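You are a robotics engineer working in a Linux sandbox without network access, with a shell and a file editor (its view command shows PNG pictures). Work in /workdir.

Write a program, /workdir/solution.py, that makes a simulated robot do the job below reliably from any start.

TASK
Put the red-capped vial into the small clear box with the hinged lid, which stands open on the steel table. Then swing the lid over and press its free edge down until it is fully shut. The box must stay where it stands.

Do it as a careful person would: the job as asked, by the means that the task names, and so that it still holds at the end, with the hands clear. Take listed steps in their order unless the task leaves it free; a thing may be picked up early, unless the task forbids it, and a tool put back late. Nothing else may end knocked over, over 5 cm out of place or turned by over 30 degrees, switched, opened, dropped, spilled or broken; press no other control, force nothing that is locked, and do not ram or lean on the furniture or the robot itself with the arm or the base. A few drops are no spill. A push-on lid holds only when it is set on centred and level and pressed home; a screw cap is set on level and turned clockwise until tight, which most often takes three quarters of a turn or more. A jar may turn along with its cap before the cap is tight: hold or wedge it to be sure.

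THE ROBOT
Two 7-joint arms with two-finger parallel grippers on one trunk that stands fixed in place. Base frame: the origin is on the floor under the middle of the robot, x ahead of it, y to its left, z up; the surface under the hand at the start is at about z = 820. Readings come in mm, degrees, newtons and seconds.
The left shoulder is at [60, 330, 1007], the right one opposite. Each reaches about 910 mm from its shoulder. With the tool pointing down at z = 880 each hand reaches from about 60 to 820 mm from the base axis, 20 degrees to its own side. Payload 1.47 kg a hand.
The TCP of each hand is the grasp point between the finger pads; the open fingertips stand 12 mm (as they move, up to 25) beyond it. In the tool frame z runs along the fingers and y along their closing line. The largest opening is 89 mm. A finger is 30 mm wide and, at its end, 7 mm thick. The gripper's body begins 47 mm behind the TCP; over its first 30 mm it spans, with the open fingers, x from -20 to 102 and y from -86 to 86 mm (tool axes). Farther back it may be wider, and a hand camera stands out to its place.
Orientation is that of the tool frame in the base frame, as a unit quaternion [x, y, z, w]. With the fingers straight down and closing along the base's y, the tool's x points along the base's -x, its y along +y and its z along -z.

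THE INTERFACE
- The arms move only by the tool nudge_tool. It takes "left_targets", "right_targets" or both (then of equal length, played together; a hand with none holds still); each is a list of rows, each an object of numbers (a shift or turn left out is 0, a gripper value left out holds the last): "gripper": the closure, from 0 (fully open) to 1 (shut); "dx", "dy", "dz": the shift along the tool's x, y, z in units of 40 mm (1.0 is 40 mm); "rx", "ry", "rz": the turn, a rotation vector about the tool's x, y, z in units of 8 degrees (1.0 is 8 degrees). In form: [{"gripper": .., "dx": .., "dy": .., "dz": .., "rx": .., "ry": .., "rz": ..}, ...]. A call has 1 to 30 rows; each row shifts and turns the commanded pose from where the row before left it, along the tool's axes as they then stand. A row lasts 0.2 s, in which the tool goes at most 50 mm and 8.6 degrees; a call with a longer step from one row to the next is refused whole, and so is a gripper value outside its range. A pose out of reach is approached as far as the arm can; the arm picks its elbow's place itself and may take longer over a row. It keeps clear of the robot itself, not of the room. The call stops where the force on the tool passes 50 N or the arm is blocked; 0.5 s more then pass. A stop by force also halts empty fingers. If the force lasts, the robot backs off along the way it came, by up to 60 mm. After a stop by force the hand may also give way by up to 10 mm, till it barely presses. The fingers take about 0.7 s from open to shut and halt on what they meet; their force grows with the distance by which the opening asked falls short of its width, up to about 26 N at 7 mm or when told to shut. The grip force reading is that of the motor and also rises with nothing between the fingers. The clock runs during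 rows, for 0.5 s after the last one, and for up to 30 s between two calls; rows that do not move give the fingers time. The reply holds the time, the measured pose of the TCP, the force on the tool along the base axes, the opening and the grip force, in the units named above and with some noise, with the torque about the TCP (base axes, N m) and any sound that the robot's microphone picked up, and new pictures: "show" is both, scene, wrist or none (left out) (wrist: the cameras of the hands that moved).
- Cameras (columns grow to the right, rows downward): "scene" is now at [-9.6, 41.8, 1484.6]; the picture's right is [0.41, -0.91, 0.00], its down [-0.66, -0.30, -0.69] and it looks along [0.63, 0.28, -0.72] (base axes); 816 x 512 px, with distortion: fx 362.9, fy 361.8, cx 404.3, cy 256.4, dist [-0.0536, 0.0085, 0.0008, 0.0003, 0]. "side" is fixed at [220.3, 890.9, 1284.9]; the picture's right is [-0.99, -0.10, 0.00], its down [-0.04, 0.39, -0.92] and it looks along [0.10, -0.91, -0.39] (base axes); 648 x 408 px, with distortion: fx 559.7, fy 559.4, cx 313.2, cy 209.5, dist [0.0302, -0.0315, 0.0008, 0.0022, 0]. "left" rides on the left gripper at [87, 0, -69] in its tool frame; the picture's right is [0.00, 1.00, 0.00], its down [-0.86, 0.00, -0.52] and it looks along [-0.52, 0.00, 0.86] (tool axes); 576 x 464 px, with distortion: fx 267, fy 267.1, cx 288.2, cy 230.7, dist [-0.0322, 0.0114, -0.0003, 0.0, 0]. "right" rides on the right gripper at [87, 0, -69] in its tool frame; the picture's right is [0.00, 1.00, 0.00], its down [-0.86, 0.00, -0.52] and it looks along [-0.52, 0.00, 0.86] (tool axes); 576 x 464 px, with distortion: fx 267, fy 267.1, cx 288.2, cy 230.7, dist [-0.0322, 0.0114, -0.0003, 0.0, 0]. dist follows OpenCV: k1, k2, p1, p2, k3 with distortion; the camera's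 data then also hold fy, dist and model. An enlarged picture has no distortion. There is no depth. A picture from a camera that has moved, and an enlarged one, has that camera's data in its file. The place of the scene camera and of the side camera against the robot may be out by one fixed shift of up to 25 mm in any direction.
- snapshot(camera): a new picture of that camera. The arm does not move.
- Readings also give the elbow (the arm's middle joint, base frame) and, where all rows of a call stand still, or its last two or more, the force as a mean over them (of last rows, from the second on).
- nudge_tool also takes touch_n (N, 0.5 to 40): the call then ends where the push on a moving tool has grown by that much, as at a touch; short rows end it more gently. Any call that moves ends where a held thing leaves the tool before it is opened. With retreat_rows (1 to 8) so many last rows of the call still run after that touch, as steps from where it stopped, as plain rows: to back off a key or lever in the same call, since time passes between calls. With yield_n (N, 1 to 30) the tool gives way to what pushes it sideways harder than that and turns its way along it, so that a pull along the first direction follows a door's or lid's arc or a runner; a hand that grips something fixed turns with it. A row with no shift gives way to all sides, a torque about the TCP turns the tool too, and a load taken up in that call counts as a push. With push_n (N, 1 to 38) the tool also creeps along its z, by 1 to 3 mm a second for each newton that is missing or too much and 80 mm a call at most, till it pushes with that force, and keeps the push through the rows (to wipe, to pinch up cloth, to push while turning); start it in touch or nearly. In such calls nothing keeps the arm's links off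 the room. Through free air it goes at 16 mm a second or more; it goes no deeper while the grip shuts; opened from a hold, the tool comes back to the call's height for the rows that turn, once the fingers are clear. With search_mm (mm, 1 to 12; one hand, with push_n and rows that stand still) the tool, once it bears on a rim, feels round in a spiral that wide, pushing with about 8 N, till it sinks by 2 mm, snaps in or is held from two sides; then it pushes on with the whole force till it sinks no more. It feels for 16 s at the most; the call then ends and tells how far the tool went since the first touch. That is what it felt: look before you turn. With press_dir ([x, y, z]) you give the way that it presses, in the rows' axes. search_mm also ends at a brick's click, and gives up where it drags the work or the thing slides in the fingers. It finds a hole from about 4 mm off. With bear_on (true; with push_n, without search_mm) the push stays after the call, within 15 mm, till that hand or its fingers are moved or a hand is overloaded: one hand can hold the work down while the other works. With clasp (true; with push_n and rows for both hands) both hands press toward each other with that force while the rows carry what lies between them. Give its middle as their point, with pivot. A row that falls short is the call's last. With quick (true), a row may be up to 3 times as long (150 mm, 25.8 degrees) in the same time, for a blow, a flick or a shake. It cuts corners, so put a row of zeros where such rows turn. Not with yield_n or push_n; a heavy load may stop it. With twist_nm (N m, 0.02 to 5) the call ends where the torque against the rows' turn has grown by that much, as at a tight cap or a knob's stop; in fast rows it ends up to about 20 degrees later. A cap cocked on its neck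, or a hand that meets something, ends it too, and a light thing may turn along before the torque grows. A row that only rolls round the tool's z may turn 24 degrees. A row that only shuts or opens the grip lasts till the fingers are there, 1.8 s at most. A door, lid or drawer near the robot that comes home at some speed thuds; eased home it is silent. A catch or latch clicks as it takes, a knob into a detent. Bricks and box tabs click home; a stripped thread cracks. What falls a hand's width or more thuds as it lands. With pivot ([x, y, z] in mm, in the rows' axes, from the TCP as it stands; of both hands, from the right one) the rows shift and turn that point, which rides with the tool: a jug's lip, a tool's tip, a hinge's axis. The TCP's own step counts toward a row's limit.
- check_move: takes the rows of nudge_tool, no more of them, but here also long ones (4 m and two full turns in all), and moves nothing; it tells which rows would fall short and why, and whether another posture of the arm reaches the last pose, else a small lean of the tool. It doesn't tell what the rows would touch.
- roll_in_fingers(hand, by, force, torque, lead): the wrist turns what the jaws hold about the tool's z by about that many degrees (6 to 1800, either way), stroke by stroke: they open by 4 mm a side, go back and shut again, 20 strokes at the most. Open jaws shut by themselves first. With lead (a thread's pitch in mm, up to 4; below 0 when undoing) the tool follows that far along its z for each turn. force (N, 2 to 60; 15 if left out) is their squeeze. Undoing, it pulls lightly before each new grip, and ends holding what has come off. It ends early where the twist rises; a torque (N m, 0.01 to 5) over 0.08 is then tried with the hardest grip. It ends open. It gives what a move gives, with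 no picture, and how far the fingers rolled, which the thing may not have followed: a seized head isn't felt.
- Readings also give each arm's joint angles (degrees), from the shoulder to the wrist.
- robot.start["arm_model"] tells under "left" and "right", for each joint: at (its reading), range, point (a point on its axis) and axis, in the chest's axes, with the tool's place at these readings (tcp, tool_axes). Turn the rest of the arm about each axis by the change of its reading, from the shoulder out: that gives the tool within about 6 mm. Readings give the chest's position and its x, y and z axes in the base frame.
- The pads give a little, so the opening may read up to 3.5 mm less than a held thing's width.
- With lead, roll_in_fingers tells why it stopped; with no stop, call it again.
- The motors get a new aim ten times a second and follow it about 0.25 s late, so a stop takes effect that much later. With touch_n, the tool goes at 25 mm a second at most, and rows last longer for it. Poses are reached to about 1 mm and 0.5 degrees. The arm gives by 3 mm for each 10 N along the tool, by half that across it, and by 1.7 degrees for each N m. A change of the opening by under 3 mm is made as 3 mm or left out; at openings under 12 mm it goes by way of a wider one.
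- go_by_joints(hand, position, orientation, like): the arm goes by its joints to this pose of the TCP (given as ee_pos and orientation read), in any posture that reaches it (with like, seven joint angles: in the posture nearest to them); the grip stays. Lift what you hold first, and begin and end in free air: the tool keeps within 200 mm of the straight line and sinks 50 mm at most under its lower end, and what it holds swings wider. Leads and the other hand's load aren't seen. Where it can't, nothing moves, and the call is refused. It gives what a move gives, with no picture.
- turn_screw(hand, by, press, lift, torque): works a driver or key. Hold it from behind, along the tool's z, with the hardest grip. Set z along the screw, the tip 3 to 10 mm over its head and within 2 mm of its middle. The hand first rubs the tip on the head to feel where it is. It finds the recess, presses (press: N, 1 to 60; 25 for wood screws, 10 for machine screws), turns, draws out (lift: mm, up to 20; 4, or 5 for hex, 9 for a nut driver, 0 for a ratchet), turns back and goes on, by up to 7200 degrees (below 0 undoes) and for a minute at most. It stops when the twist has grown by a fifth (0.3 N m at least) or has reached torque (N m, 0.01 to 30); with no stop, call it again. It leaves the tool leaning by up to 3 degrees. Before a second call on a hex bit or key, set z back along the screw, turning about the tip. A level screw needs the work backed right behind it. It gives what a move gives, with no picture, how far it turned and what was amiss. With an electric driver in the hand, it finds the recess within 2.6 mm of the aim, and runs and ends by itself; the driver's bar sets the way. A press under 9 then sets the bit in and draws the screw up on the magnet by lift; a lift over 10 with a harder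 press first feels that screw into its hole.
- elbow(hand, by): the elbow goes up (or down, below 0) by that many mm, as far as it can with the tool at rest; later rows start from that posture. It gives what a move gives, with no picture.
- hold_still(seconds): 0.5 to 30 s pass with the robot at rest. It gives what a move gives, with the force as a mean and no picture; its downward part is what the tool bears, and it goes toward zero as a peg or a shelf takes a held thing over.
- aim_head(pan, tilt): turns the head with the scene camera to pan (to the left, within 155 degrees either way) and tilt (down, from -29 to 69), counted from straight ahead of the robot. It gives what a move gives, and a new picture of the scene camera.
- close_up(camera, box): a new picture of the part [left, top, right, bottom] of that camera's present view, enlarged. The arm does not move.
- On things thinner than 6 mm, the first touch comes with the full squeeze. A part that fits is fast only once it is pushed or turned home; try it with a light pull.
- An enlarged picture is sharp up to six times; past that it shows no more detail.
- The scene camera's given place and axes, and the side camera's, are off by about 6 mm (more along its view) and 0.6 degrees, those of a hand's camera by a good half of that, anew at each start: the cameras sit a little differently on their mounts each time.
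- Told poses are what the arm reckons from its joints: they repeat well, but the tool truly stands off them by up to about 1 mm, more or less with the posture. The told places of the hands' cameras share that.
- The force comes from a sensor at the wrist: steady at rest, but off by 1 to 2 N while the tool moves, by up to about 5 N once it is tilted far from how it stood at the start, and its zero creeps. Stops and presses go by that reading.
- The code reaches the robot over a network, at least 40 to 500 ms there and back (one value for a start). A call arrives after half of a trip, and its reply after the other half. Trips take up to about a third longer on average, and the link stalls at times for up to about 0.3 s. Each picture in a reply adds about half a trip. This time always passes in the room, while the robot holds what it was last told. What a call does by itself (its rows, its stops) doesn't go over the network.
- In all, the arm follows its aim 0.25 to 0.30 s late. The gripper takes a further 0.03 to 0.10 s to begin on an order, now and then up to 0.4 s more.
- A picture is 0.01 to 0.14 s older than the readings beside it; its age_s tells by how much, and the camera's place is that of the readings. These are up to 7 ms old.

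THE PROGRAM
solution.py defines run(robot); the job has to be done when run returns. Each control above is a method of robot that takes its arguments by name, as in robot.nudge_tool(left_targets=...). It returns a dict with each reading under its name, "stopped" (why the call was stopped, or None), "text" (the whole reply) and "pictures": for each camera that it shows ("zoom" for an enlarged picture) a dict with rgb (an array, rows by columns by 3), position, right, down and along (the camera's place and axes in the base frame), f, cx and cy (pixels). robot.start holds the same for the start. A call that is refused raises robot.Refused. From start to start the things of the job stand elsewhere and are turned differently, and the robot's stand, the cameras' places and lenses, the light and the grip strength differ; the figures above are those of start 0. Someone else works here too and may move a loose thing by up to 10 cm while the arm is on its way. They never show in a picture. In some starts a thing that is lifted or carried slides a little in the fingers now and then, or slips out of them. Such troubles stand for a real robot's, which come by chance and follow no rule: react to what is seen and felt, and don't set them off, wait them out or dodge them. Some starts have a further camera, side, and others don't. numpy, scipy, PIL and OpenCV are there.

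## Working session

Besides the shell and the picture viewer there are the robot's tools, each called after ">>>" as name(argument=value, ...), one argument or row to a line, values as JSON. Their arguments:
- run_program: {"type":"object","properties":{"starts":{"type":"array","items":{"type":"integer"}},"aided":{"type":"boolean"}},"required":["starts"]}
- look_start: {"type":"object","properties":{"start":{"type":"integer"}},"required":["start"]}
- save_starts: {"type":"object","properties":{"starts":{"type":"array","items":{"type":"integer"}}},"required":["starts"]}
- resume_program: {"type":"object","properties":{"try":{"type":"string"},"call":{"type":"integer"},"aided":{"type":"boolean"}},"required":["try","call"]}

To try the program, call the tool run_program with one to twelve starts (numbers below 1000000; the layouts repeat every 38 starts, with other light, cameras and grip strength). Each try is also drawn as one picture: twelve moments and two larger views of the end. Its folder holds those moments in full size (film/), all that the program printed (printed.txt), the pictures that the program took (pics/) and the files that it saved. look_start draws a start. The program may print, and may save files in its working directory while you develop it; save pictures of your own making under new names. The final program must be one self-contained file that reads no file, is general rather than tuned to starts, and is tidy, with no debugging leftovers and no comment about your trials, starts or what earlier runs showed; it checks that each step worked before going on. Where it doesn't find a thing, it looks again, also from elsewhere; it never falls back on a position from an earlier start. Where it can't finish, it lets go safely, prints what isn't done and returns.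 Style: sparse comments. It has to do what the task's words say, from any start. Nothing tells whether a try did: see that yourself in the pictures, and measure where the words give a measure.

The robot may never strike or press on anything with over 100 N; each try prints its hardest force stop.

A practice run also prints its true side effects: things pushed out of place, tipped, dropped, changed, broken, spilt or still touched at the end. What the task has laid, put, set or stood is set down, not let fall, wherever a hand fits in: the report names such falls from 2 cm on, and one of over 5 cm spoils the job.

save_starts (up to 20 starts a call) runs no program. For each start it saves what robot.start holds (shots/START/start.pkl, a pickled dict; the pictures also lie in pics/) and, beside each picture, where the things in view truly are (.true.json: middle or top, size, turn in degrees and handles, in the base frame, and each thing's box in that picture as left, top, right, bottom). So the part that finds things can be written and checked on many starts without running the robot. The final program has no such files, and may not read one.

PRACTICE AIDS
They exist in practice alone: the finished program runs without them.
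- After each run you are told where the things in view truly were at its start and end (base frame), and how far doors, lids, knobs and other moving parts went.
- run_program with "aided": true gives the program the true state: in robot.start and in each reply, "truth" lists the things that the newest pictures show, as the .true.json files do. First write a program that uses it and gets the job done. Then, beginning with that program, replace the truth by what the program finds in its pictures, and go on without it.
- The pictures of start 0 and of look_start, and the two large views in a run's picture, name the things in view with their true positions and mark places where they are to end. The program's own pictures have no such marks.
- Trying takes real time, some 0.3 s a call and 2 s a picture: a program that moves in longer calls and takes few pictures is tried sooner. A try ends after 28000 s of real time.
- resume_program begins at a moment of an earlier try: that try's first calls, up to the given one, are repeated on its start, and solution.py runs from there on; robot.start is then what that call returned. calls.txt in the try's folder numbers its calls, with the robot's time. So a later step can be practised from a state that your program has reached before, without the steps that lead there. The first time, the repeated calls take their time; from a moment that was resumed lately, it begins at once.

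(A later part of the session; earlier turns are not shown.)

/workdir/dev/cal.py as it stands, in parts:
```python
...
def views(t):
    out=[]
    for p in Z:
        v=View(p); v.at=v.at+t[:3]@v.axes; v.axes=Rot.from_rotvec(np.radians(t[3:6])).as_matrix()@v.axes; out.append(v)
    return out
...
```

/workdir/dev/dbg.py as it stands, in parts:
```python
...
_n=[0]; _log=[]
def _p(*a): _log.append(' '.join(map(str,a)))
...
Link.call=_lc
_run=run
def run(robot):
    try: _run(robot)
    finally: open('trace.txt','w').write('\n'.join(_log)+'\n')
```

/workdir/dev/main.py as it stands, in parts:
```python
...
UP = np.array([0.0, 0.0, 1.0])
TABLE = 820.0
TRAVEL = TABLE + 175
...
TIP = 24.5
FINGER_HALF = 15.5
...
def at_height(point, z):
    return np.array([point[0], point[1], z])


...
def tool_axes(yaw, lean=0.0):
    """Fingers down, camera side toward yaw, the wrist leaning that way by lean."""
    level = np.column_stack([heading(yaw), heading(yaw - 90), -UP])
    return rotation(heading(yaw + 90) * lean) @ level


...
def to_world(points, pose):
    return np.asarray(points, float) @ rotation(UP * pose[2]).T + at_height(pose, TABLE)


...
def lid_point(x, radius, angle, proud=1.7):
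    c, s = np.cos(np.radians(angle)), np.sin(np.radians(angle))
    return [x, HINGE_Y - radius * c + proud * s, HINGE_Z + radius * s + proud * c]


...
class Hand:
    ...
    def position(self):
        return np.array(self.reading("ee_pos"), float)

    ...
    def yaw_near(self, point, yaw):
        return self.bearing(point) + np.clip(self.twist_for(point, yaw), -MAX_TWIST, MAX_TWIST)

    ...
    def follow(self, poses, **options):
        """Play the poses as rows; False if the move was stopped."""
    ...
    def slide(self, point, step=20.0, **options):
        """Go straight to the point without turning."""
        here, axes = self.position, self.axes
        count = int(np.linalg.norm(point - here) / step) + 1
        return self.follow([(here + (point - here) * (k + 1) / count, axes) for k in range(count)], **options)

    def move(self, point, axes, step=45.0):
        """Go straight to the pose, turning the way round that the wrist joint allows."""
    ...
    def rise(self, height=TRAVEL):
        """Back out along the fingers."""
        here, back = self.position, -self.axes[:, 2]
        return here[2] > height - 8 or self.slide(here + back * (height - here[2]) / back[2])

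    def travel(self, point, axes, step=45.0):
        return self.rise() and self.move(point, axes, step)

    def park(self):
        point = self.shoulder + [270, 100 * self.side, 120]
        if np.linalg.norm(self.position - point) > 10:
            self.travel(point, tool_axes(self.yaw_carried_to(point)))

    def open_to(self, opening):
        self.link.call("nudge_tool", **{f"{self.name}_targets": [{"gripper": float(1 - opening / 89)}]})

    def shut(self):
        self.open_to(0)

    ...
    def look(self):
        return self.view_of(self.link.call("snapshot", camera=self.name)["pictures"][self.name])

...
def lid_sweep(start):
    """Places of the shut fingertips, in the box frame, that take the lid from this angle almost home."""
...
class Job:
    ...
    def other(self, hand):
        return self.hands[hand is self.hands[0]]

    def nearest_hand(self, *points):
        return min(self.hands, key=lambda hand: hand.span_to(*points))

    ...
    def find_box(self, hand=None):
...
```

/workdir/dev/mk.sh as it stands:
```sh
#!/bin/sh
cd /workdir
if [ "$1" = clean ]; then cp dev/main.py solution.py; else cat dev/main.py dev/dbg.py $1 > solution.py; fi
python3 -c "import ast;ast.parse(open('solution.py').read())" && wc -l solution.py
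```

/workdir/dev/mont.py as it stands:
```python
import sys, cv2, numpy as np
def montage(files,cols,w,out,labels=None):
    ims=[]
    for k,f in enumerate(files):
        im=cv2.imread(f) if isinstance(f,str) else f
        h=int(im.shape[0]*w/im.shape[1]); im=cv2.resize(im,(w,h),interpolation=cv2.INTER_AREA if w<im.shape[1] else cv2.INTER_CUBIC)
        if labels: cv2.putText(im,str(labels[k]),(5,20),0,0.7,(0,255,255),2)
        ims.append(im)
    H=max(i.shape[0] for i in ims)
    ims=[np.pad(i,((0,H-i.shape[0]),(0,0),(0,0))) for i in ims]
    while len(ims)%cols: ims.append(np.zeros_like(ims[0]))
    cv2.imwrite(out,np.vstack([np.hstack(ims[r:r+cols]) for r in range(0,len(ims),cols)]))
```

```bash
cd /workdir; sed -n 480,1000p dev/main.py
```

```text
    @property
    def opening(self):
        return self.reading("width")

    def span_to(self, *points):
        return max(distance(point, self.shoulder) for point in points)

    def bearing(self, point):
        return np.degrees(np.arctan2(point[1] - self.shoulder[1], point[0] - self.shoulder[0]))

    def twist_for(self, point, yaw):
        """About where the last wrist joint stands with the tool at this point and yaw."""
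        return wrap(yaw - self.bearing(point))

    @property
    def twist(self):
        joint = self.side * self.reading("joint angles")[6]
        return joint + wrap(self.twist_for(self.position, self.yaw) - joint)

    def yaw_near(self, point, yaw):
        return self.bearing(point) + np.clip(self.twist_for(point, yaw), -MAX_TWIST, MAX_TWIST)

    def yaw_carried_to(self, point):
        return self.bearing(point) + np.clip(self.twist, -MAX_TWIST + 15, MAX_TWIST - 15)

    def within_reach(self, point, axes):
        """The axes, leaning toward the shoulder if the arm would otherwise be stretched out."""
        wrist = point - TOOL_LENGTH * axes[:, 2]
        reach = np.sqrt(ARM_SPAN ** 2 - (wrist[2] - self.shoulder[2]) ** 2) + WRIST_OFFSET
        lean = np.degrees(max(self.span_to(wrist) - reach, 0) / TOOL_LENGTH)
        return rotation(heading(self.bearing(point) - 90) * min(lean, 25)) @ axes

    def follow(self, poses, **options):
        """Play the poses as rows; False if the move was stopped."""
        rows, here, axes = [], self.position, self.axes
        for point, turned in poses:
            turned = self.within_reach(point, turned)
            shift, turn = point - here, Rotation.from_matrix(axes.T @ turned).as_rotvec(degrees=True)
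            count = int(max(np.linalg.norm(shift) / 48, np.linalg.norm(turn) / 8.3)) + 1
            for k in range(count):
                values = np.r_[shift @ axes @ rotation(turn * k / count) / 40, turn / 8] / count
                rows.append(dict(zip(("dx", "dy", "dz", "rx", "ry", "rz"), values.tolist())))
            here, axes = point, turned
        return not any(self.link.call("nudge_tool", **{f"{self.name}_targets": rows[k:k + 30]}, **options)["stopped"]
                       for k in range(0, len(rows), 30))

    def slide(self, point, step=20.0, **options):
        """Go straight to the point without turning."""
        here, axes = self.position, self.axes
        count = int(np.linalg.norm(point - here) / step) + 1
        return self.follow([(here + (point - here) * (k + 1) / count, axes) for k in range(count)], **options)

    def move(self, point, axes, step=45.0):
        """Go straight to the pose, turning the way round that the wrist joint allows."""
        here, twist, tilt = self.position, self.twist, yaw_and_tilt(self.axes)[1]
        yaw, end_tilt = yaw_and_tilt(axes)
        turn = self.twist_for(point, yaw) - twist
        swing = wrap(self.bearing(point) - self.bearing(here))
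        count = int(1.2 * max(np.linalg.norm(point - here) / step, abs(turn + swing) / 8,
                              np.linalg.norm(end_tilt - tilt) / 6)) + 1
        poses = []
        for t in np.arange(1, count + 1) / count:
            t -= 0.03 * np.sin(2 * np.pi * t)
            p = here + (point - here) * t
            level = tool_axes(self.bearing(p) + twist + turn * t)
            poses.append((p, rotation(tilt + (end_tilt - tilt) * t) @ level))
        if not self.follow(poses):
            return False
        off = Rotation.from_matrix(self.axes.T @ self.within_reach(point, axes)).magnitude()
        return np.linalg.norm(self.position - point) < 6 and np.degrees(off) < 5

    def rise(self, height=TRAVEL):
        """Back out along the fingers."""
        here, back = self.position, -self.axes[:, 2]
        return here[2] > height - 8 or self.slide(here + back * (height - here[2]) / back[2])

    def travel(self, point, axes, step=45.0):
        return self.rise() and self.move(point, axes, step)

    def park(self):
        point = self.shoulder + [270, 100 * self.side, 120]
        if np.linalg.norm(self.position - point) > 10:
            self.travel(point, tool_axes(self.yaw_carried_to(point)))

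    def open_to(self, opening):
        self.link.call("nudge_tool", **{f"{self.name}_targets": [{"gripper": float(1 - opening / 89)}]})

    def shut(self):
        self.open_to(0)

    def view_of(self, picture):
        view = View(picture) if self.lens_shift is None else View(picture, self.lens_shift)
        view.hide(gripper_parts(self.opening), self.position, self.axes)
        return view

    def look(self):
        return self.view_of(self.link.call("snapshot", camera=self.name)["pictures"][self.name])

    def calibrate(self):
        """Correct the camera's told place by where it sees the shut fingertips."""
        self.shut()
        view = self.look()
        tip = self.position + self.axes @ [FINGER_HALF - 0.9, 0, TIP - 0.9]
        scale = view.mm_per_pixel(tip)
        half = 6.7 / scale
        end = [(u, 0, 0, -1) for u in np.linspace(-0.8, 0.8, 15) * half]
        flanks = [(s * half, v, s, 0) for s in (-1, 1) for v in np.linspace(3, 14, 8)]
        outline = np.array(end + flanks)
        shifts = np.stack(np.meshgrid(*[np.arange(-22, 22.1, 0.5)] * 2), -1).reshape(-1, 1, 2)
        inside, outside = (cv2.remap(view.tone, (view.project(tip) + shifts + outline[:, :2] + d * outline[:, 2:])
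                                     .astype(np.float32), None, cv2.INTER_LINEAR) for d in (-1.5, 1.5))
        contrast = (outside - inside).mean(1)
        if contrast.max() > 0.15:
            self.lens_shift = np.append(-shifts[contrast.argmax(), 0] * scale, 0)
        self.open_to(89)


# ---------------------------------------------------------------- planning

@dataclass
class Grasp:
    tcp: np.ndarray
    axes: np.ndarray
    lean: float
    width: float
    opening: float
    vial: Vial

    @property
    def vial_offset(self):
        return (self.vial.middle - self.tcp) @ self.axes


def grasp_options(vial):
    """(yaw, lean, width, tip height, offset along the pads, penalty) of each way to hold the vial."""
    if vial.stands:
        for yaw in range(0, 360, 10):
            for lean in (0, 12, 24):
                yield yaw, lean, VIAL_WIDTH, 15, 0, lean / 8
        return
    along = np.degrees(np.arctan2(vial.axis[1], vial.axis[0]))
    for turn in (0, 90, 180, 270):
        by_ends = turn % 180 > 0
        for lean in (0, 12):
            for offset in (0, -8, 8):
                yield (along + turn, lean, VIAL_LENGTH if by_ends else VIAL_WIDTH,
                       2 + FINGER_HALF * np.sin(np.radians(lean)), offset, lean / 6 + abs(offset) / 4 + 5 * by_ends)


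def plan_grasp(hand, vial, box, next_twist):
    solid, plans = box_solid(box), []
    for yaw, lean, width, tip_height, offset, penalty in grasp_options(vial):
        twist = hand.twist_for(vial.middle, yaw)
        if abs(twist) > MAX_TWIST:
            continue
        axes = hand.within_reach(at_height(vial.middle, TABLE + 40), tool_axes(yaw, lean))
        grip_height = 24 if vial.stands else VIAL_WIDTH / 2
        pad = at_height(vial.middle, TABLE + grip_height) + heading(yaw) * offset
        tcp = pad + axes[:, 2] * ((tip_height - grip_height) / axes[2, 2] - TIP)
        for play in (10, 6):
            opening = width + 2 * play
            gap = clearances(solid, tcp, axes, opening).min()
            crowding = np.maximum(1 - clearances(vial.clutter, tcp, axes, opening) / 8, 0).sum()
            cost = (penalty + (10 - play) / 2 + 1.5 * max(12 - gap, 0) + 2.5 * np.log1p(crowding)
                    + abs(twist - next_twist) / 90)
            if gap > 1.5:
                plans.append((cost, Grasp(tcp, axes, lean, width, opening, vial)))
    return min(plans, key=lambda plan: plan[0])[1] if plans else None


def plan_release(hand, grasp, box):
    """Tool pose that sets the held vial on the floor of the box with the most room all round."""
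    solid, plans = box_solid(box), []
    front = hand.yaw_near(box.middle, box.pose[2] - 90)
    axes = hand.within_reach(box.middle, tool_axes(front, grasp.lean))
    height = grasp.vial.middle[2] - TABLE + BOX_FLOOR
    for y in range(-10, 11):
        tcp = to_world([0, y, height], box.pose) - axes @ grasp.vial_offset
        ends = np.outer([-1, 1], grasp.vial.axis @ grasp.axes) * VIAL_LENGTH / 2 + grasp.vial_offset
        vial_gap = BOX_HALF[1] - 7 - np.abs(to_box(tcp + ends @ axes.T, box.pose)[:, 1]).max()
        plans.append((min(clearances(solid, tcp, axes, grasp.width + 12).min(), vial_gap) - 0.05 * abs(y), tcp))
    gap, tcp = max(plans, key=lambda plan: plan[0])
    return (tcp, axes) if gap > 2 else None


def lid_sweep(start):
    """Places of the shut fingertips, in the box frame, that take the lid from this angle almost home."""
    height = HINGE_Z + 52
    path = []
    if start > 80:
        first = lid_point(0, TAB_LENGTH, max(start, 90))[1] + 8
        path = [[0, y, height] for y in np.arange(first, HINGE_Y + 3, -5)]
    for angle in np.arange(min(start + 12, 90), 5, -4):
        path.append(lid_point(0, 61 - angle / 10, angle))
    return np.array(path) + [0, FINGER_HALF, 0]


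# ---------------------------------------------------------------- the job

class Job:
    def __init__(self, robot):
        self.link = Link(robot)
        self.hands = [Hand(self.link, name) for name in ("left", "right")]
        pictures = robot.start["pictures"]
        self.overview = [hand.view_of(pictures[hand.name]) for hand in self.hands] + [View(pictures["scene"])]
        self.box = None
        self.grasp = None
        self.holder = None
        self.to_do = ["the vial is not in the box", "the lid is not shut"]

    def other(self, hand):
        return self.hands[hand is self.hands[0]]

    def nearest_hand(self, *points):
        return min(self.hands, key=lambda hand: hand.span_to(*points))

    def hover(self, hand, point, yaw):
        self.other(hand).park()
        arrived = hand.travel(point, tool_axes(yaw))
        if arrived and hand.lens_shift is None:
            hand.calibrate()
        return arrived

    def overviews(self):
        """Sets of views of the table: the one at hand, then new ones from ever other places."""
        yield self.overview
        for x, y, pan, tilt in ((400, 170, 0, 52), (520, 330, 25, 48), (520, 150, -25, 48)):
            views = []
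            for hand in self.hands:
                point = np.array([x, y * hand.side, TABLE + 270])
                self.other(hand).park()
                hand.travel(point, tool_axes(hand.yaw_carried_to(point)))
                views.append(hand.look())
                hand.park()
            views.append(View(self.link.call("aim_head", pan=pan, tilt=tilt)["pictures"]["scene"]))
            self.overview = views
            yield views

    def inspect_box(self, hand, pose, lid=LID_OPEN):
        """Find the box near this pose, from over its front."""
        for _ in range(4):
            point = at_height(to_world([0, 25, 0], pose), TRAVEL + 15)
            if not self.hover(hand, point, hand.yaw_near(point, pose[2] - 90)):
                return None
            boxes = find_boxes(hand.look(), pose[:2] - 130, pose[:2] + 130, lid, 1.5)
            if not boxes or boxes[0].score < BOX_MATCH - 0.12:
                return None
            box = boxes[0]
            if distance(box.pose, pose) < 35 and abs(wrap(box.pose[2] - pose[2])) < 25:
                return box if box.score > BOX_MATCH else None
            pose = box.pose
        return None

    def find_box(self, hand=None):
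        if self.box:
            box = self.inspect_box(hand or self.nearest_hand(self.box.middle), self.box.pose, self.box.lid)
            if box:
                self.box = box
                return
        for views in self.overviews():
            for pose in box_hints(views):
                box = self.inspect_box(self.nearest_hand(pose), pose)
                if box:
                    self.box = box
                    return
        raise Unfinished("the box was not found")

    def inspect_vial(self, hand, place, turn=0):
        """Find the vial near this place, from two points of view."""
        for _ in range(3):
            yaw = hand.yaw_near(place, hand.yaw_carried_to(place) - np.sign(hand.twist) * turn)
            views = []
            for offset in (-40, 40):
                point = at_height(place, TRAVEL) + heading(yaw + 90) * offset
                if not self.hover(hand, point, hand.yaw_near(point, yaw)):
                    return None
                views.append(hand.look())
            vial = read_vial(views)
            if vial is None or distance(vial.cap, place) < 50 or hand.span_to(vial.cap) > EASY_REACH + 40:
                return vial
            place = vial.cap
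        return None

    def hand_for(self, place):
        """The hand that reaches both this place and the box, else the one nearest to the place."""
        hand = self.nearest_hand(place, self.box.middle)
        return hand if hand.span_to(place, self.box.middle) < EASY_REACH else self.nearest_hand(place)

    def vial_places(self, last_seen):
        if last_seen is not None:
            yield last_seen
        for views in self.overviews():
            yield from vial_hints(views)

    def find_vial(self, last_seen):
        for place in self.vial_places(last_seen):
            for turn in (0, 100):
                hand = self.hand_for(place)
                vial = self.inspect_vial(hand, place, turn)
                if vial and hand.span_to(vial.cap) > EASY_REACH and hand is not self.hand_for(vial.cap):
                    hand = self.hand_for(vial.cap)
                    vial = self.inspect_vial(hand, vial.cap)
                if vial:
                    return hand, vial
        raise Unfinished("the vial was not found")

    @staticmethod
    def cap_shift(hand, cap):
        """How far the cap is seen from where it is expected, or None if it is not there."""
        view = hand.look()
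        seen = [view.on_plane(spot.pixel, cap[2]) - cap for spot in red_spots(view)
                if spot.length * view.mm_per_pixel(cap) > 0.55 * CAP_WIDTH]
        shift = min(seen, key=np.linalg.norm, default=None)
        return shift if shift is not None and np.linalg.norm(shift) < 8 else None

    def pick(self, hand, vial):
        next_twist = hand.twist_for(self.box.middle, self.box.pose[2] - 90)
        grasp = plan_grasp(hand, vial, self.box, next_twist)
        if grasp is None:
            raise Unfinished("the fingers do not fit round the vial where it is")
        back = -grasp.axes[:, 2]
        hand.open_to(grasp.opening)
        if not hand.travel(grasp.tcp + back * (TRAVEL - grasp.tcp[2]) / back[2], grasp.axes):
            return False
        for above in (85, 35, 0):
            shift = self.cap_shift(hand, vial.cap)
            if shift is None or not hand.slide(grasp.tcp + back * above, touch_n=4):
                return False
        if self.cap_shift(hand, vial.cap) is None:
            return False
        hand.shut()
        if abs(hand.opening - grasp.width + 1) > 4:
            hand.open_to(grasp.opening)
            return False
        self.holder, self.grasp = hand, grasp
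        return hand.slide(hand.position + back * 12, 4) and self.still_held()

    def still_held(self):
        if self.holder and self.holder.opening < self.grasp.width - 7:
            self.holder = None
        return self.holder is not None

    def set_down(self, tcp):
        """Lower the vial along the fingers until it bears on what is under it, then let go."""
        hand = self.holder
        along = hand.axes[:, 2]
        if hand.slide(tcp - along * 22, touch_n=4):
            hand.slide(tcp + along * 4, 1.5, touch_n=2.5)
            if self.still_held() and hand.position[2] > tcp[2] + 2.5:
                hand.slide(tcp + along * 4, 1.5, touch_n=4)
        if not self.still_held() or hand.position[2] > tcp[2] + 19:
            return False
        hand.open_to(self.grasp.width + 12)
        self.holder = None
        hand.slide(hand.position - along * 30, 8)
        return True

    def carry_to(self, tcp, axes):
        back = -axes[:, 2]
        arrived = self.holder.travel(tcp + back * (TRAVEL - tcp[2]) / back[2], axes, 30)
        return self.still_held() and arrived

    def box_is_still_there(self, hand):
        pose, score = LineMatcher(hand.look()).refine(dots(BODY_LINES, 5), self.box.pose)
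        if score < BOX_MATCH - 0.1:
            return False
        self.box.pose = pose
        return True

    def put_in_box(self):
        hand = self.holder
        for _ in range(4):
            if not self.still_held():
                return
            release = plan_release(hand, self.grasp, self.box)
            if release is None:
                raise Unfinished("the hand does not fit into the box")
            if not self.carry_to(*release):
                continue
            if self.box_is_still_there(hand):
                tcp, _ = plan_release(hand, self.grasp, self.box) or release
                back = -hand.axes[:, 2]
                hand.slide(tcp + back * (hand.position[2] - tcp[2]) / back[2])
                if hand.slide(tcp + back * 65, touch_n=4) and self.box_is_still_there(hand) and self.set_down(tcp):
                    return
            if self.still_held():
                self.find_box(hand)
        raise Unfinished("the vial could not be lowered into the box")

    def pass_on(self, vial):
        """Set the vial down on bare table where the other hand can take it to the box."""
        hand, grasp = self.holder, self.grasp
        line = [vial.middle + (self.box.middle - vial.middle) * t for t in np.linspace(0, 1, 30)]
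        line = [p for p in line if distance(p, self.box.middle) > 130]
        middle = min(line, key=lambda p: max(h.span_to(p) for h in self.hands), default=vial.middle)
        axes = tool_axes(hand.yaw_carried_to(middle), grasp.lean)
        if not self.carry_to(at_height(middle, TABLE + 40), axes):
            return middle
        clutter = clutter_near([hand.look()], middle)
        clutter = np.r_[clutter[clutter[:, 2] < TABLE + 10], box_solid(self.box)]
        spot = max(line, default=middle, key=lambda p: min(np.hypot(*(clutter - p)[:, :2].T).min(), 70)
                   - 0.7 * distance(p, middle))
        tcp = at_height(spot, vial.middle[2]) - axes @ grasp.vial_offset
        if self.carry_to(tcp, axes) and not self.set_down(tcp) and self.still_held():
            raise Unfinished("the vial could not be set down on the way")
        return spot

    def put_vial_in(self):
        last_seen = None
        for _ in range(12):
            hand, vial = self.find_vial(last_seen)
            last_seen = vial.cap
            if distance(vial.cap, self.box.middle) < 60:
                self.find_box(hand)
                if self.box.holds(vial.cap):
                    self.to_do.pop(0)
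                    return
            if not self.pick(hand, vial):
                continue
            if hand.span_to(self.box.middle) > max(EASY_REACH, self.other(hand).span_to(self.box.middle)):
                last_seen = self.pass_on(vial)
            else:
                self.put_in_box()
                last_seen = hand.position
        raise Unfinished("the vial could not be brought into the box")

    def swing_and_press(self, hand):
        """Push the lid over with the shut fingers; True if it was felt to bear on the rim."""
        pose = self.box.pose
        path = to_world(lid_sweep(self.box.lid), pose) + TIP * UP
        home = to_world(np.add(lid_point(0, 61, 0), [0, FINGER_HALF, TIP]), pose)
        axes = tool_axes(hand.yaw_near(path[0], hand.yaw_near(home, pose[2] - 90)))
        hand.shut()
        if not (hand.travel(at_height(path[0], TRAVEL), axes) and self.box_is_still_there(hand)
                and hand.slide(path[0], touch_n=3) and hand.follow([(p, axes) for p in path], touch_n=5)):
            return False
        felt = not hand.slide(home - 6 * UP, 1.0, touch_n=9)
        pressed = felt and abs(hand.position[2] - home[2]) < 3.5
        hand.slide(hand.position + 15 * UP, 4)
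        return pressed

    def check_lid(self, hand):
        point = at_height(self.box.middle + heading(hand.yaw) * -15, TRAVEL)
        hand.travel(point, tool_axes(hand.yaw_near(point, hand.yaw)))
        matcher = LineMatcher(hand.look())
        pose, score = matcher.refine(dots(BODY_LINES, 5), self.box.pose)
        if score > BOX_MATCH - 0.15:
            self.box = Box(pose, score, matcher.lid_angle(pose))
        else:
            self.find_box(hand)

    def shut_lid(self):
        for _ in range(4):
            hand = self.nearest_hand(self.box.middle, self.box.behind_lid)
            self.other(hand).park()
            self.check_lid(hand)
            pressed = self.swing_and_press(hand)
            self.check_lid(hand)
            if pressed and self.box.lid < 6:
                self.to_do.pop(0)
                return
        raise Unfinished("the lid could not be pressed home")

    def let_go(self):
        """Put a vial that is still held back where it was taken, and clear both hands."""
        if self.still_held():
            hand = self.holder
            if not (self.carry_to(self.grasp.tcp, self.grasp.axes) and self.set_down(self.grasp.tcp)):
                hand.open_to(self.grasp.opening)
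        for hand in self.hands:
            hand.rise(TRAVEL + 40)


def run(robot):
    job = Job(robot)
    try:
        job.find_box()
        job.put_vial_in()
        job.shut_lid()
        print("Done: the vial is in the box and the lid is shut.")
    except Unfinished as reason:
        print(f"Not done ({reason}): {' and '.join(job.to_do)}.")
    try:
        job.let_go()
    except Unfinished as reason:
        print(f"The hands could not be cleared: {reason}.")
```

```bash
cd /workdir; python3 - <<'E'
s=open('dev/dbg.py').read()
s=s.replace("""_run=run
""","""_views={}; _truth={}
_vo=Hand.view_of
def _view_of(s,p):
    v=_vo(s,p); T=s.link.state.get('truth')
    _views[_n[0]]=dict(hand=s.name,pic={k:x for k,x in p.items()},shift=s.lens_shift,tcp=s.position,axes=s.axes,opening=s.opening,truth=T)
    return v
Hand.view_of=_view_of
_run=run
""")
s=s.replace("""    finally: open('trace.txt','w').write('\\n'.join(_log)+'\\n')""","""    finally:
        open('trace.txt','w').write('\\n'.join(_log)+'\\n')
        import pickle; pickle.dump(_views,open('views.pkl','wb'))""")
open('dev/dbg.py','w').write(s)
E
cat > dev/x_lid.py <<'E'

def _exp(robot):
    job=Job(robot); job.find_box()
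    hand=job.nearest_hand(job.box.middle, job.box.behind_lid); job.other(hand).park()
    pose=job.box.pose
    full=lid_sweep(115)
    axes=tool_axes(hand.yaw_near(job.box.middle,pose[2]-90))
    def looks(tag):
        hand.rise(TABLE+130)
        hand.open_to(89)
        for k,(y,z,dyaw,lean) in enumerate(((0,175,0,0),(-20,105,0,0),(-55,105,0,0),(-30,100,0,25))):
            hand.move(to_world([0,y,z],pose),tool_axes(hand.yaw_near(job.box.middle,pose[2]-90+dyaw),lean))
            hand.look(); _p(f'#{_n[0]} LOOK {tag} {k}',np.round(pose,1))
        hand.move(to_world([0,0,130],pose),axes); hand.shut()
    hand.shut()
    path=to_world(full,pose)+TIP*UP
    hand.travel(at_height(path[0],TRAVEL),axes); hand.slide(path[0],touch_n=3)
    hand.follow([(p,axes) for p in path[:-1]],touch_n=5)
    looks('a')
    for a in (6,3):
        p=to_world(np.add(lid_point(0,61,a),[0,FINGER_HALF,TIP]),pose)
        hand.slide(at_height(p,hand.position[2])); hand.slide(p+10*UP); hand.slide(p,1.0,touch_n=5); looks(a)
    p=to_world(np.add(lid_point(0,61,0),[0,FINGER_HALF,TIP]),pose)
    hand.slide(at_height(p,hand.position[2])); hand.slide(p+10*UP); hand.slide(p-6*UP,1.0,touch_n=9); looks(0)
_run=_exp
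E
dev/mk.sh dev/x_lid.py; cat runs/006_start2/trace.txt | cut -c1-200 | head -70
```

```text
1061 solution.py
#0 box_hints ((,,)) -> ([458.5 285.5  12.5],[332.  105.5  92.5],[756.5  11.5   0. ])
#1     mv right 13  [329.6, -430.0, 1126.3] F [0.0, 0.2, -0.1] w 88.7 J7 -126.1 t 4.8  
#2     mv left 16  [453.1, 310.4, 1009.6] F [0.1, 0.3, 0.1] w 88.7 J7 -62.5 t 8.6  
#3     mv left 1  [453.0, 310.3, 1010.1] F [0.1, 0.3, 0.2] w 0.0 J7 -62.5 t 10.0  
#4       TRUE vial [539.0, -215.0, 839.0] 0 box [458.0, 289.0, 843.0] 13.0 lid 110.1
#5     mv left 1  [453.0, 310.3, 1010.1] F [0.1, 0.4, 0.2] w 88.7 J7 -62.5 t 11.5  
#5 calibrate left [ 1.96605414 -0.43690092  0.        ]
#6       TRUE vial [539.0, -215.0, 839.0] 0 box [458.0, 289.0, 843.0] 13.0 lid 110.1
#6 find_boxes Box([457.5 291.   13. ] s=0.71 lid=110.0) next Box([458.5 292.5 194. ] s=0.57 lid=110.0)
#6 inspect_box (,left,[458.5 285.5  12.5]) -> Box([457.5 291.   13. ] s=0.71 lid=110.0)
#6 vial_hints ((,,)) -> ([ 536.7 -217.5  854.5])
#7     mv left 6  [330.3, 431.1, 1126.4] F [0.1, 0.2, -0.1] w 88.7 J7 -49.5 t 13.8  
#8     mv right 10  [555.9, -181.5, 996.5] F [-0.1, -0.5, 0.2] w 88.7 J7 -136.2 t 16.4  
#9     mv right 1  [555.6, -181.4, 996.1] F [-0.3, 0.2, 0.0] w 0.0 J7 -136.2 t 18.1  
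#10       TRUE vial [539.0, -215.0, 839.0] 0 box [458.0, 289.0, 843.0] 13.0 lid 110.1
#11     mv right 1  [555.6, -181.5, 996.1] F [0.1, 0.2, 0.0] w 88.7 J7 -136.2 t 19.8  
#11 calibrate right [1.09378521 1.96881338 0.        ]
#12       TRUE vial [539.0, -215.0, 839.0] 0 box [458.0, 289.0, 843.0] 13.0 lid 110.1
#13     mv right 3  [517.9, -253.6, 994.4] F [0.2, 0.0, -0.2] w 88.7 J7 -142.8 t 21.1  
#14       TRUE vial [539.0, -215.0, 839.0] 0 box [458.0, 289.0, 843.0] 13.0 lid 110.1
#14 locate_cap ((,)) -> [ 537.9 -215.   855.4]
#14 read_vial ((,)) -> Vial([ 537.9 -215.   854.5] ax=[0. 0. 1.] n=283)
#14 plan_grasp (right,Vial([ 537.9 -215.   854.5] ax=[0. 0. 1.] n=283),Box([457.5 291.   13. ] s=0.71 lid=110.0),-134.38) -> Grasp([ 537.9 -215.   859.5] yaw=-120 lean=0 w=16.0 o=36.0)
#15     mv right 1  [518.3, -253.4, 994.7] F [0.2, 0.1, 0.0] w 35.7 J7 -142.7 t 22.6  
#16     mv right 30  [532.8, -224.2, 994.1] F [-0.1, -0.1, -0.7] w 35.7 J7 67.4 t 29.2  
#17     mv right 11  [538.2, -215.1, 994.9] F [0.0, -0.2, 0.0] w 35.7 J7 133.6 t 32.0  
#18       TRUE vial [539.0, -215.0, 839.0] 0 box [458.0, 289.0, 843.0] 13.0 lid 110.1
#18 cap_shift (right,[ 537.9 -215.   854.5]) -> [ 1.  -0.5  0. ]
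#19     mv right 3 4 [538.2, -214.8, 943.9] F [0.1, 0.2, -0.1] w 35.7 J7 133.2 t 34.8  
#20       TRUE vial [539.0, -215.0, 839.0] 0 box [458.0, 289.0, 843.0] 13.0 lid 110.1
#20 cap_shift (right,[ 537.9 -215.   854.5]) -> [ 0.9 -0.3  0. ]
#21     mv right 3 4 [537.8, -214.9, 894.8] F [0.0, 0.1, -0.1] w 35.7 J7 132.8 t 37.5  
#22       TRUE vial [539.0, -215.0, 839.0] 0 box [458.0, 289.0, 843.0] 13.0 lid 110.1
#22 cap_shift (right,[ 537.9 -215.   854.5]) -> [ 0.7 -0.3  0. ]
#23     mv right 2 4 [538.0, -215.0, 859.8] F [0.0, -0.1, -0.3] w 35.7 J7 132.4 t 39.6  
#24       TRUE vial [539.0, -215.0, 839.0] 0 box [458.0, 289.0, 843.0] 13.0 lid 110.1
#24 cap_shift (right,[ 537.9 -215.   854.5]) -> [0.8 0.5 0. ]
#25     mv right 1  [538.1, -214.9, 859.9] F [-0.1, 0.1, 0.0] w 15.6 J7 132.4 t 40.9  
#26     mv right 4  [537.9, -214.8, 871.8] F [0.3, 0.4, 0.4] w 15.6 J7 132.6 t 42.3  
#26 pick (,right,Vial([ 537.9 -215.   854.5] ax=[0. 0. 1.] n=283)) -> True
#27     mv right 7  [537.3, -214.3, 995.2] F [0.3, 0.2, -0.5] w 15.6 J7 133.6 t 44.3  
#28     mv right 9  [504.4, -5.3, 994.9] F [0.2, 0.1, 0.0] w 15.6 J7 134.5 t 46.7  
#28 carry_to (,[504.6  -5.6 860. ],[..]) -> True
#29       TRUE vial [504.0, -5.0, 974.0] 0 box [458.0, 289.0, 823.0] 13.0 lid 110.1
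#30     mv right 1  [504.2, -5.6, 994.4] F [0.0, 0.0, 0.0] w 15.6 J7 134.5 t 47.6  
#30 carry_to (,[504.6  -5.6 859.5],[..]) -> True
#31     mv right 6 4 [505.2, -6.1, 881.6] F [0.0, -0.3, -0.3] w 15.6 J7 133.9 t 52.7  
#32     mv right 18 2.5 [505.5, -6.0, 859.8] F [-0.1, 0.3, 0.7] w 15.6 J7 133.9 t 56.9 stopped in row 18 (right hand): the force on the tool changed by as much as was asked; the commanded pose now  
#33     mv right 1  [505.5, -6.0, 859.7] F [0.0, -0.1, -0.1] w 28.6 J7 133.9 t 57.9  
#34     mv right 4  [504.5, -6.1, 889.7] F [0.1, -0.2, 0.2] w 28.6 J7 133.9 t 59.3  
#34 set_down (,[504.6  -5.6 859.5]) -> True
#34 pass_on (,Vial([ 537.9 -215.   854.5] ax=[0. 0. 1.] n=283)) -> [504.6  -5.6 850.2]
#35     mv right 6  [504.5, -6.0, 995.5] F [0.2, 0.2, 0.1] w 28.6 J7 133.8 t 61.1  
#36     mv right 13  [327.9, -429.7, 1124.5] F [-0.1, 0.3, 0.0] w 28.6 J7 147.2 t 64.3  
#37     mv left 13  [467.6, 9.4, 995.2] F [0.4, 0.4, 0.8] w 88.7 J7 -76.2 t 67.5  
#38       TRUE vial [506.0, -6.0, 839.0] 0 box [458.0, 289.0, 843.0] 13.0 lid 110.1
#39     mv left 3  [541.3, -20.4, 993.8] F [0.3, 0.5, -0.2] w 88.7 J7 -82.5 t 69.0  
#40       TRUE vial [506.0, -6.0, 839.0] 0 box [458.0, 289.0, 823.0] 13.0 lid 110.1
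#40 locate_cap ((,)) -> [508.1  -1.  846.6]
#40 read_vial ((,)) -> Vial([508.1  -1.  854.5] ax=[0. 0. 1.] n=116)
#40 plan_grasp (left,Vial([508.1  -1.  854.5] ax=[0. 0. 1.] n=116),Box([457.5 291.   13. ] s=0.71 lid=110.0),-71.40) -> Grasp([508.1  -1.  859.5] yaw=-110 lean=0 w=16.0 o=36.0)
#41     mv left 1  [541.3, -20.3, 993.8] F [0.3, 0.6, -0.1] w 35.7 J7 -82.5 t 70.5  
#42     mv left 2  [507.9, -1.5, 995.4] F [0.3, 0.3, -0.4] w 35.7 J7 -78.8 t 71.5  
#43       TRUE vial [506.0, -6.0, 839.0] 0 box [458.0, 289.0, 823.0] 13.0 lid 110.1
#43 cap_shift (left,[508.1  -1.  854.5]) -> [-1.5 -2.8  0. ]
#44     mv left 3 4 [508.7, -0.2, 944.4] F [0.1, 0.4, 0.3] w 35.7 J7 -79.5 t 74.3  
#45       TRUE vial [506.0, -6.0, 839.0] 0 box [458.0, 289.0, 823.0] 13.0 lid 110.1
#45 cap_shift (left,[508.1  -1.  854.5]) -> [-1.3 -3.4  0. ]
#46     mv left 3 4 [508.1, -0.8, 893.8] F [0.2, 0.3, 0.1] w 35.7 J7 -80.3 t 77.0  
#47       TRUE vial [506.0, -6.0, 839.0] 0 box [458.0, 289.0, 823.0] 13.0 lid 110.1
```

>>> run_program(
  starts=[1,2,7],
  aided=true,
)

```text
start 1: the program ran to its end; ended at 98 s after 69 calls; force stops 0; side effects: none; picture: runs/007_start1/film.png
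truly, at the start (base frame, mm): red-capped vial middle [531.0, -78.0, 839.0], turned -2.0 degrees; lidded sample box top [556.0, -18.0, 823.0], turned 6.0 degrees; sample box lid middle [552.0, 28.0, 900.0], turned to 110.1 degrees (shut 0.0, open 115.0); front dust flap middle [588.0, 170.0, 873.0], turned to 112.0 degrees (shut 0.0, open 150.0); packed vial middle [610.0, 163.0, 841.0], turned -75.0 degrees; carton lid middle [654.0, 145.0, 877.0], turned to 125.0 degrees (shut 0.0, open 165.0); packed vial middle [608.0, 180.0, 841.0], turned 153.0 degrees; lidded sample box middle [556.0, -18.0, 843.0], turned 6.0 degrees; packed vial middle [631.0, 165.0, 841.0], turned -37.0 degrees; packed vial middle [629.0, 182.0, 841.0], turned 81.0 degrees; flip-off cap middle [632.0, 255.0, 856.0], turned -90.0 degrees; rear dust flap middle [672.0, 70.0, 873.0], turned to 118.0 degrees (shut 0.0, open 150.0); packed vial middle [652.0, 166.0, 841.0], turned 126.0 degrees; packed vial middle [651.0, 183.0, 841.0], turned 39.0 degrees; filled carton middle [652.0, 175.0, 840.0], turned -86.0 degrees; green-capped vial middle [632.0, 255.0, 837.0], turned -90.0 degrees
truly, at the end (base frame, mm): red-capped vial middle [531.0, -78.0, 839.0], turned -2.0 degrees; lidded sample box top [556.0, -18.0, 823.0], turned 6.0 degrees; sample box lid middle [557.0, -21.0, 868.0], turned to -0.0 degrees (shut 0.0, open 115.0); lidded sample box middle [556.0, -18.0, 843.0], turned 6.0 degrees; front dust flap middle [663.0, -59.0, 873.0], turned to 112.0 degrees (shut 0.0, open 150.0); carton lid middle [697.0, 3.0, 877.0], turned to 125.0 degrees (shut 0.0, open 165.0); empty carton middle [667.0, 5.0, 840.0], turned -4.0 degrees; rear dust flap middle [672.0, 70.0, 873.0],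 turned to 118.0 degrees (shut 0.0, open 150.0); carton lid middle [654.0, 145.0, 877.0], turned to 125.0 degrees (shut 0.0, open 165.0); front dust flap middle [588.0, 170.0, 873.0], turned to 112.0 degrees (shut 0.0, open 150.0); packed vial middle [631.0, 165.0, 841.0], turned -37.0 degrees; transparent box middle [667.0, -180.0, 847.0], turned -88.0 degrees; packed vial middle [652.0, 166.0, 841.0], turned 126.0 degrees; packed vial middle [629.0, 182.0, 841.0], turned 81.0 degrees; filled carton middle [652.0, 175.0, 840.0], turned -86.0 degrees; packed vial middle [674.0, 168.0, 841.0], turned 77.0 degrees
truly, parts that move: sample box lid turns from 0 (shut) to 115 (open) degrees: 110.1 at the start, -0 to 110.1 on the way, -0 at the end; front dust flap turns from 0 (shut) to 150 (open) degrees: 112 at the start, 112 to 112 on the way, 112 at the end; carton lid turns from 0 (shut) to 165 (open) degrees: 125 at the start, 125 to 125 on the way, 125 at the end; rear dust flap turns from 0 (shut) to 150 (open) degrees: 118 at the start, 118 to 118 on the way, 118 at the end; front dust flap turns from 0 (shut) to 150 (open) degrees: 112 at the start, 112 to 112 on the way, 112 at the end; front dust flap turns from 0 (shut) to 150 (open) degrees: 112 at the start, 112 to 112 on the way, 112 at the end; front dust flap turns from 0 (shut) to 150 (open) degrees: 112 at the start, 112 to 112 on the way, 112 at the end; carton lid turns from 0 (shut) to 165 (open) degrees: 125 at the start, 125 to 125 on the way, 125 at the end

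start 2: the program ran to its end; ended at 82 s after 67 calls; force stops 0; side effects: none; picture: runs/007_start2/film.png
truly, at the start (base frame, mm): red-capped vial middle [539.0, -215.0, 839.0], turned -159.0 degrees; lidded sample box top [458.0, 289.0, 823.0], turned 13.0 degrees; sample box lid middle [447.0, 334.0, 900.0], turned to 110.1 degrees (shut 0.0, open 115.0); front dust flap middle [665.0, 170.0, 873.0], turned to 112.0 degrees (shut 0.0, open 150.0); lidded sample box middle [458.0, 289.0, 843.0], turned 13.0 degrees; front dust flap middle [740.0, -59.0, 873.0], turned to 112.0 degrees (shut 0.0, open 150.0); rear dust flap middle [749.0, 70.0, 873.0], turned to 118.0 degrees (shut 0.0, open 150.0); carton lid middle [731.0, 145.0, 877.0], turned to 125.0 degrees (shut 0.0, open 165.0); packed vial middle [687.0, 163.0, 841.0], turned -75.0 degrees; packed vial middle [685.0, 180.0, 841.0], turned 153.0 degrees; carton lid middle [774.0, 3.0, 877.0], turned to 125.0 degrees (shut 0.0, open 165.0); packed vial middle [708.0, 165.0, 841.0], turned -37.0 degrees; empty carton middle [744.0, 5.0, 840.0], turned -4.0 degrees; packed vial middle [706.0, 182.0, 841.0], turned 81.0 degrees; packed vial middle [729.0, 166.0, 841.0], turned 126.0 degrees; packed vial middle [728.0, 183.0, 841.0], turned 39.0 degrees
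truly, at the end (base frame, mm): red-capped vial middle [539.0, -215.0, 839.0], turned -159.0 degrees; lidded sample box top [458.0, 289.0, 823.0], turned 13.0 degrees; sample box lid middle [459.0, 286.0, 868.0], turned to -0.0 degrees (shut 0.0, open 115.0); lidded sample box middle [458.0, 289.0, 843.0], turned 13.0 degrees; front dust flap middle [665.0, 170.0, 873.0], turned to 112.0 degrees (shut 0.0, open 150.0); carton drawer middle [537.0, 264.0, 700.0], slid to 0.0 (shut 0.0, open 300.0); flip-off cap middle [709.0, 255.0, 856.0], turned -90.0 degrees; packed vial middle [685.0, 180.0, 841.0], turned 153.0 degrees; green-capped vial middle [709.0, 255.0, 837.0], turned -90.0 degrees; packed vial middle [687.0, 163.0, 841.0], turned -75.0 degrees; packed vial middle [706.0, 182.0, 841.0], turned 81.0 degrees; packed vial middle [708.0, 165.0, 841.0], turned -37.0 degrees; packed vial middle [728.0, 183.0, 841.0], turned 39.0 degrees; filled carton middle [729.0, 175.0, 840.0], turned -86.0 degrees; carton lid middle [731.0, 145.0, 877.0], turned to 125.0 degrees (shut 0.0, open 165.0); packed vial middle [729.0, 166.0, 841.0], turned 126.0 degrees
truly, parts that move: sample box lid turns from 0 (shut) to 115 (open) degrees: 110.1 at the start, -0 to 110.1 on the way, -0 at the end; front dust flap turns from 0 (shut) to 150 (open) degrees: 112 at the start, 112 to 112 on the way, 112 at the end; front dust flap turns from 0 (shut) to 150 (open) degrees: 112 at the start, 112 to 112 on the way, 112 at the end; rear dust flap turns from 0 (shut) to 150 (open) degrees: 118 at the start, 118 to 118 on the way, 118 at the end; carton lid turns from 0 (shut) to 165 (open) degrees: 125 at the start, 125 to 125 on the way, 125 at the end; carton lid turns from 0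 (shut) to 165 (open) degrees: 125 at the start, 125 to 125 on the way, 125 at the end; carton drawer slides from 0 (shut) to 300 (open) mm: 0 at the start, 0 to 0 on the way, 0 at the end; front dust flap turns from 0 (shut) to 150 (open) degrees: 112 at the start, 112 to 112 on the way, 112 at the end

start 7: the program ran to its end; ended at 91 s after 68 calls; force stops 0; side effects: none; picture: runs/007_start7/film.png
truly, at the start (base frame, mm): red-capped vial middle [465.0, 104.0, 839.0], turned -3.0 degrees; lidded sample box top [488.0, -21.0, 823.0], turned 32.0 degrees; sample box lid middle [463.0, 19.0, 900.0], turned to 110.1 degrees (shut 0.0, open 115.0); lidded sample box middle [488.0, -21.0, 843.0], turned 32.0 degrees; front dust flap middle [554.0, 120.0, 873.0], turned to 112.0 degrees (shut 0.0, open 150.0); front dust flap middle [629.0, -109.0, 873.0], turned to 112.0 degrees (shut 0.0, open 150.0); packed vial middle [574.0, 130.0, 841.0], turned 153.0 degrees; flip-off cap middle [598.0, 205.0, 856.0], turned -90.0 degrees; packed vial middle [576.0, 113.0, 841.0], turned -75.0 degrees; carton lid middle [620.0, 95.0, 877.0], turned to 125.0 degrees (shut 0.0, open 165.0); packed vial middle [595.0, 132.0, 841.0], turned 81.0 degrees; green-capped vial middle [598.0, 205.0, 837.0], turned -90.0 degrees; packed vial middle [597.0, 115.0, 841.0], turned -37.0 degrees; carton lid middle [663.0, -47.0, 877.0], turned to 125.0 degrees (shut 0.0, open 165.0); rear dust flap middle [638.0, 20.0, 873.0], turned to 118.0 degrees (shut 0.0, open 150.0); transparent box middle [633.0, -230.0, 847.0], turned -88.0 degrees
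truly, at the end (base frame, mm): red-capped vial middle [465.0, 104.0, 839.0], turned -3.0 degrees; lidded sample box top [489.0, -20.0, 823.0], turned 32.0 degrees; sample box lid middle [491.0, -22.0, 868.0], turned to -0.0 degrees (shut 0.0, open 115.0); lidded sample box middle [489.0, -20.0, 843.0], turned 32.0 degrees; rear dust flap middle [638.0, 20.0, 873.0], turned to 118.0 degrees (shut 0.0, open 150.0); front dust flap middle [554.0, 120.0, 873.0], turned to 112.0 degrees (shut 0.0, open 150.0); front dust flap middle [629.0, -109.0, 873.0], turned to 112.0 degrees (shut 0.0, open 150.0); empty carton middle [633.0, -45.0, 840.0], turned -4.0 degrees; carton lid middle [663.0, -47.0, 877.0], turned to 125.0 degrees (shut 0.0, open 165.0); carton lid middle [620.0, 95.0, 877.0], turned to 125.0 degrees (shut 0.0, open 165.0); packed vial middle [576.0, 113.0, 841.0], turned -75.0 degrees; packed vial middle [597.0, 115.0, 841.0], turned -37.0 degrees; packed vial middle [574.0, 130.0, 841.0], turned 153.0 degrees; packed vial middle [595.0, 132.0, 841.0], turned 81.0 degrees; packed vial middle [618.0, 116.0, 841.0], turned 126.0 degrees; filled carton middle [618.0, 125.0, 840.0], turned -86.0 degrees
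truly, parts that move: sample box lid turns from 0 (shut) to 115 (open) degrees: 110.1 at the start, -0 to 110.1 on the way, -0 at the end; front dust flap turns from 0 (shut) to 150 (open) degrees: 112 at the start, 112 to 112 on the way, 112 at the end; front dust flap turns from 0 (shut) to 150 (open) degrees: 112 at the start, 112 to 112 on the way, 112 at the end; carton lid turns from 0 (shut) to 165 (open) degrees: 125 at the start, 125 to 125 on the way, 125 at the end; carton lid turns from 0 (shut) to 165 (open) degrees: 125 at the start, 125 to 125 on the way, 125 at the end; rear dust flap turns from 0 (shut) to 150 (open) degrees: 118 at the start, 118 to 118 on the way, 118 at the end; front dust flap turns from 0 (shut) to 150 (open) degrees: 112 at the start, 112 to 112 on the way, 112 at the end; tool drawer slides from 0 (shut) to 300 (open) mm: 0 at the start, 0 to 0 on the way, 0 at the end
```

```bash
cd /workdir; grep -E "LOOK|TRUE|calib" runs/007_start2/trace.txt | cut -c1-150 | head -50; python3 - <<'E'
import pickle,sys
sys.path.insert(0,'dev')
from mont import montage
import numpy as np
V=pickle.load(open('runs/007_start2/views.pkl','rb'))
print(sorted(V))
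ks=sorted(V)
print({k:(type(x)) for k,x in V[ks[1]]['pic'].items()})
montage([V[k]['pic']['rgb'] for k in ks[1:3]],2,900,'/tmp/a.png')
montage([V[k]['pic']['rgb'] for k in ks[3:]],4,480,'/tmp/b.png')
E
```

```text
#4       TRUE vial [539.0, -215.0, 839.0] 0 box [458.0, 289.0, 843.0] 13.0 lid 110.1
#5 calibrate left [ 3.71353941 -0.43688699  0.        ]
#6       TRUE vial [539.0, -215.0, 839.0] 0 box [458.0, 289.0, 843.0] 13.0 lid 110.1
#14       TRUE vial [539.0, -215.0, 839.0] 0 box [458.0, 289.0, 843.0] 13.0 lid 9.8
#14 LOOK a 0 [457.  291.   13.5]
#16       TRUE vial [539.0, -215.0, 839.0] 0 box [458.0, 289.0, 843.0] 13.0 lid 9.8
#16 LOOK a 1 [457.  291.   13.5]
#18       TRUE vial [539.0, -215.0, 839.0] 0 box [458.0, 289.0, 843.0] 13.0 lid 9.8
#18 LOOK a 2 [457.  291.   13.5]
#20       TRUE vial [539.0, -215.0, 839.0] 0 box [458.0, 289.0, 843.0] 13.0 lid 9.8
#20 LOOK a 3 [457.  291.   13.5]
#29       TRUE vial [539.0, -215.0, 839.0] 0 box [458.0, 289.0, 843.0] 13.0 lid 6.8
#29 LOOK 6 0 [457.  291.   13.5]
#31       TRUE vial [539.0, -215.0, 839.0] 0 box [458.0, 289.0, 843.0] 13.0 lid 6.8
#31 LOOK 6 1 [457.  291.   13.5]
#33       TRUE vial [539.0, -215.0, 839.0] 0 box [458.0, 289.0, 843.0] 13.0 lid 6.8
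#33 LOOK 6 2 [457.  291.   13.5]
#35       TRUE vial [539.0, -215.0, 839.0] 0 box [458.0, 289.0, 843.0] 13.0 lid 6.8
#35 LOOK 6 3 [457.  291.   13.5]
#44       TRUE vial [539.0, -215.0, 839.0] 0 box [458.0, 289.0, 843.0] 13.0 lid 3.0
#44 LOOK 3 0 [457.  291.   13.5]
#46       TRUE vial [539.0, -215.0, 839.0] 0 box [458.0, 289.0, 843.0] 13.0 lid 3.0
#46 LOOK 3 1 [457.  291.   13.5]
#48       TRUE vial [539.0, -215.0, 839.0] 0 box [458.0, 289.0, 843.0] 13.0 lid 3.0
#48 LOOK 3 2 [457.  291.   13.5]
#50       TRUE vial [539.0, -215.0, 839.0] 0 box [458.0, 289.0, 843.0] 13.0 lid 3.0
#50 LOOK 3 3 [457.  291.   13.5]
#59       TRUE vial [539.0, -215.0, 839.0] 0 box [458.0, 289.0, 843.0] 13.0 lid -0.0
#59 LOOK 0 0 [457.  291.   13.5]
#61       TRUE vial [539.0, -215.0, 839.0] 0 box [458.0, 289.0, 843.0] 13.0 lid -0.0
#61 LOOK 0 1 [457.  291.   13.5]
#63       TRUE vial [539.0, -215.0, 839.0] 0 box [458.0, 289.0, 843.0] 13.0 lid -0.0
#63 LOOK 0 2 [457.  291.   13.5]
#65       TRUE vial [539.0, -215.0, 839.0] 0 box [458.0, 289.0, 843.0] 13.0 lid -0.0
#65 LOOK 0 3 [457.  291.   13.5]
[0, 4, 6, 14, 16, 18, 20, 29, 31, 33, 35, 44, 46, 48, 50, 59, 61, 63, 65]
{'position': <class 'numpy.ndarray'>, 'right': <class 'numpy.ndarray'>, 'down': <class 'numpy.ndarray'>, 'along': <class 'numpy.ndarray'>, 'f': <class 'float'>, 'cx': <class 'float'>, 'cy': <class 'float'>, 'fy': <class 'float'>, 'dist': <class 'numpy.ndarray'>, 'model': <class 'str'>, 'age_s': <class 'float'>, 'rgb': <class 'numpy.ndarray'>}
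```

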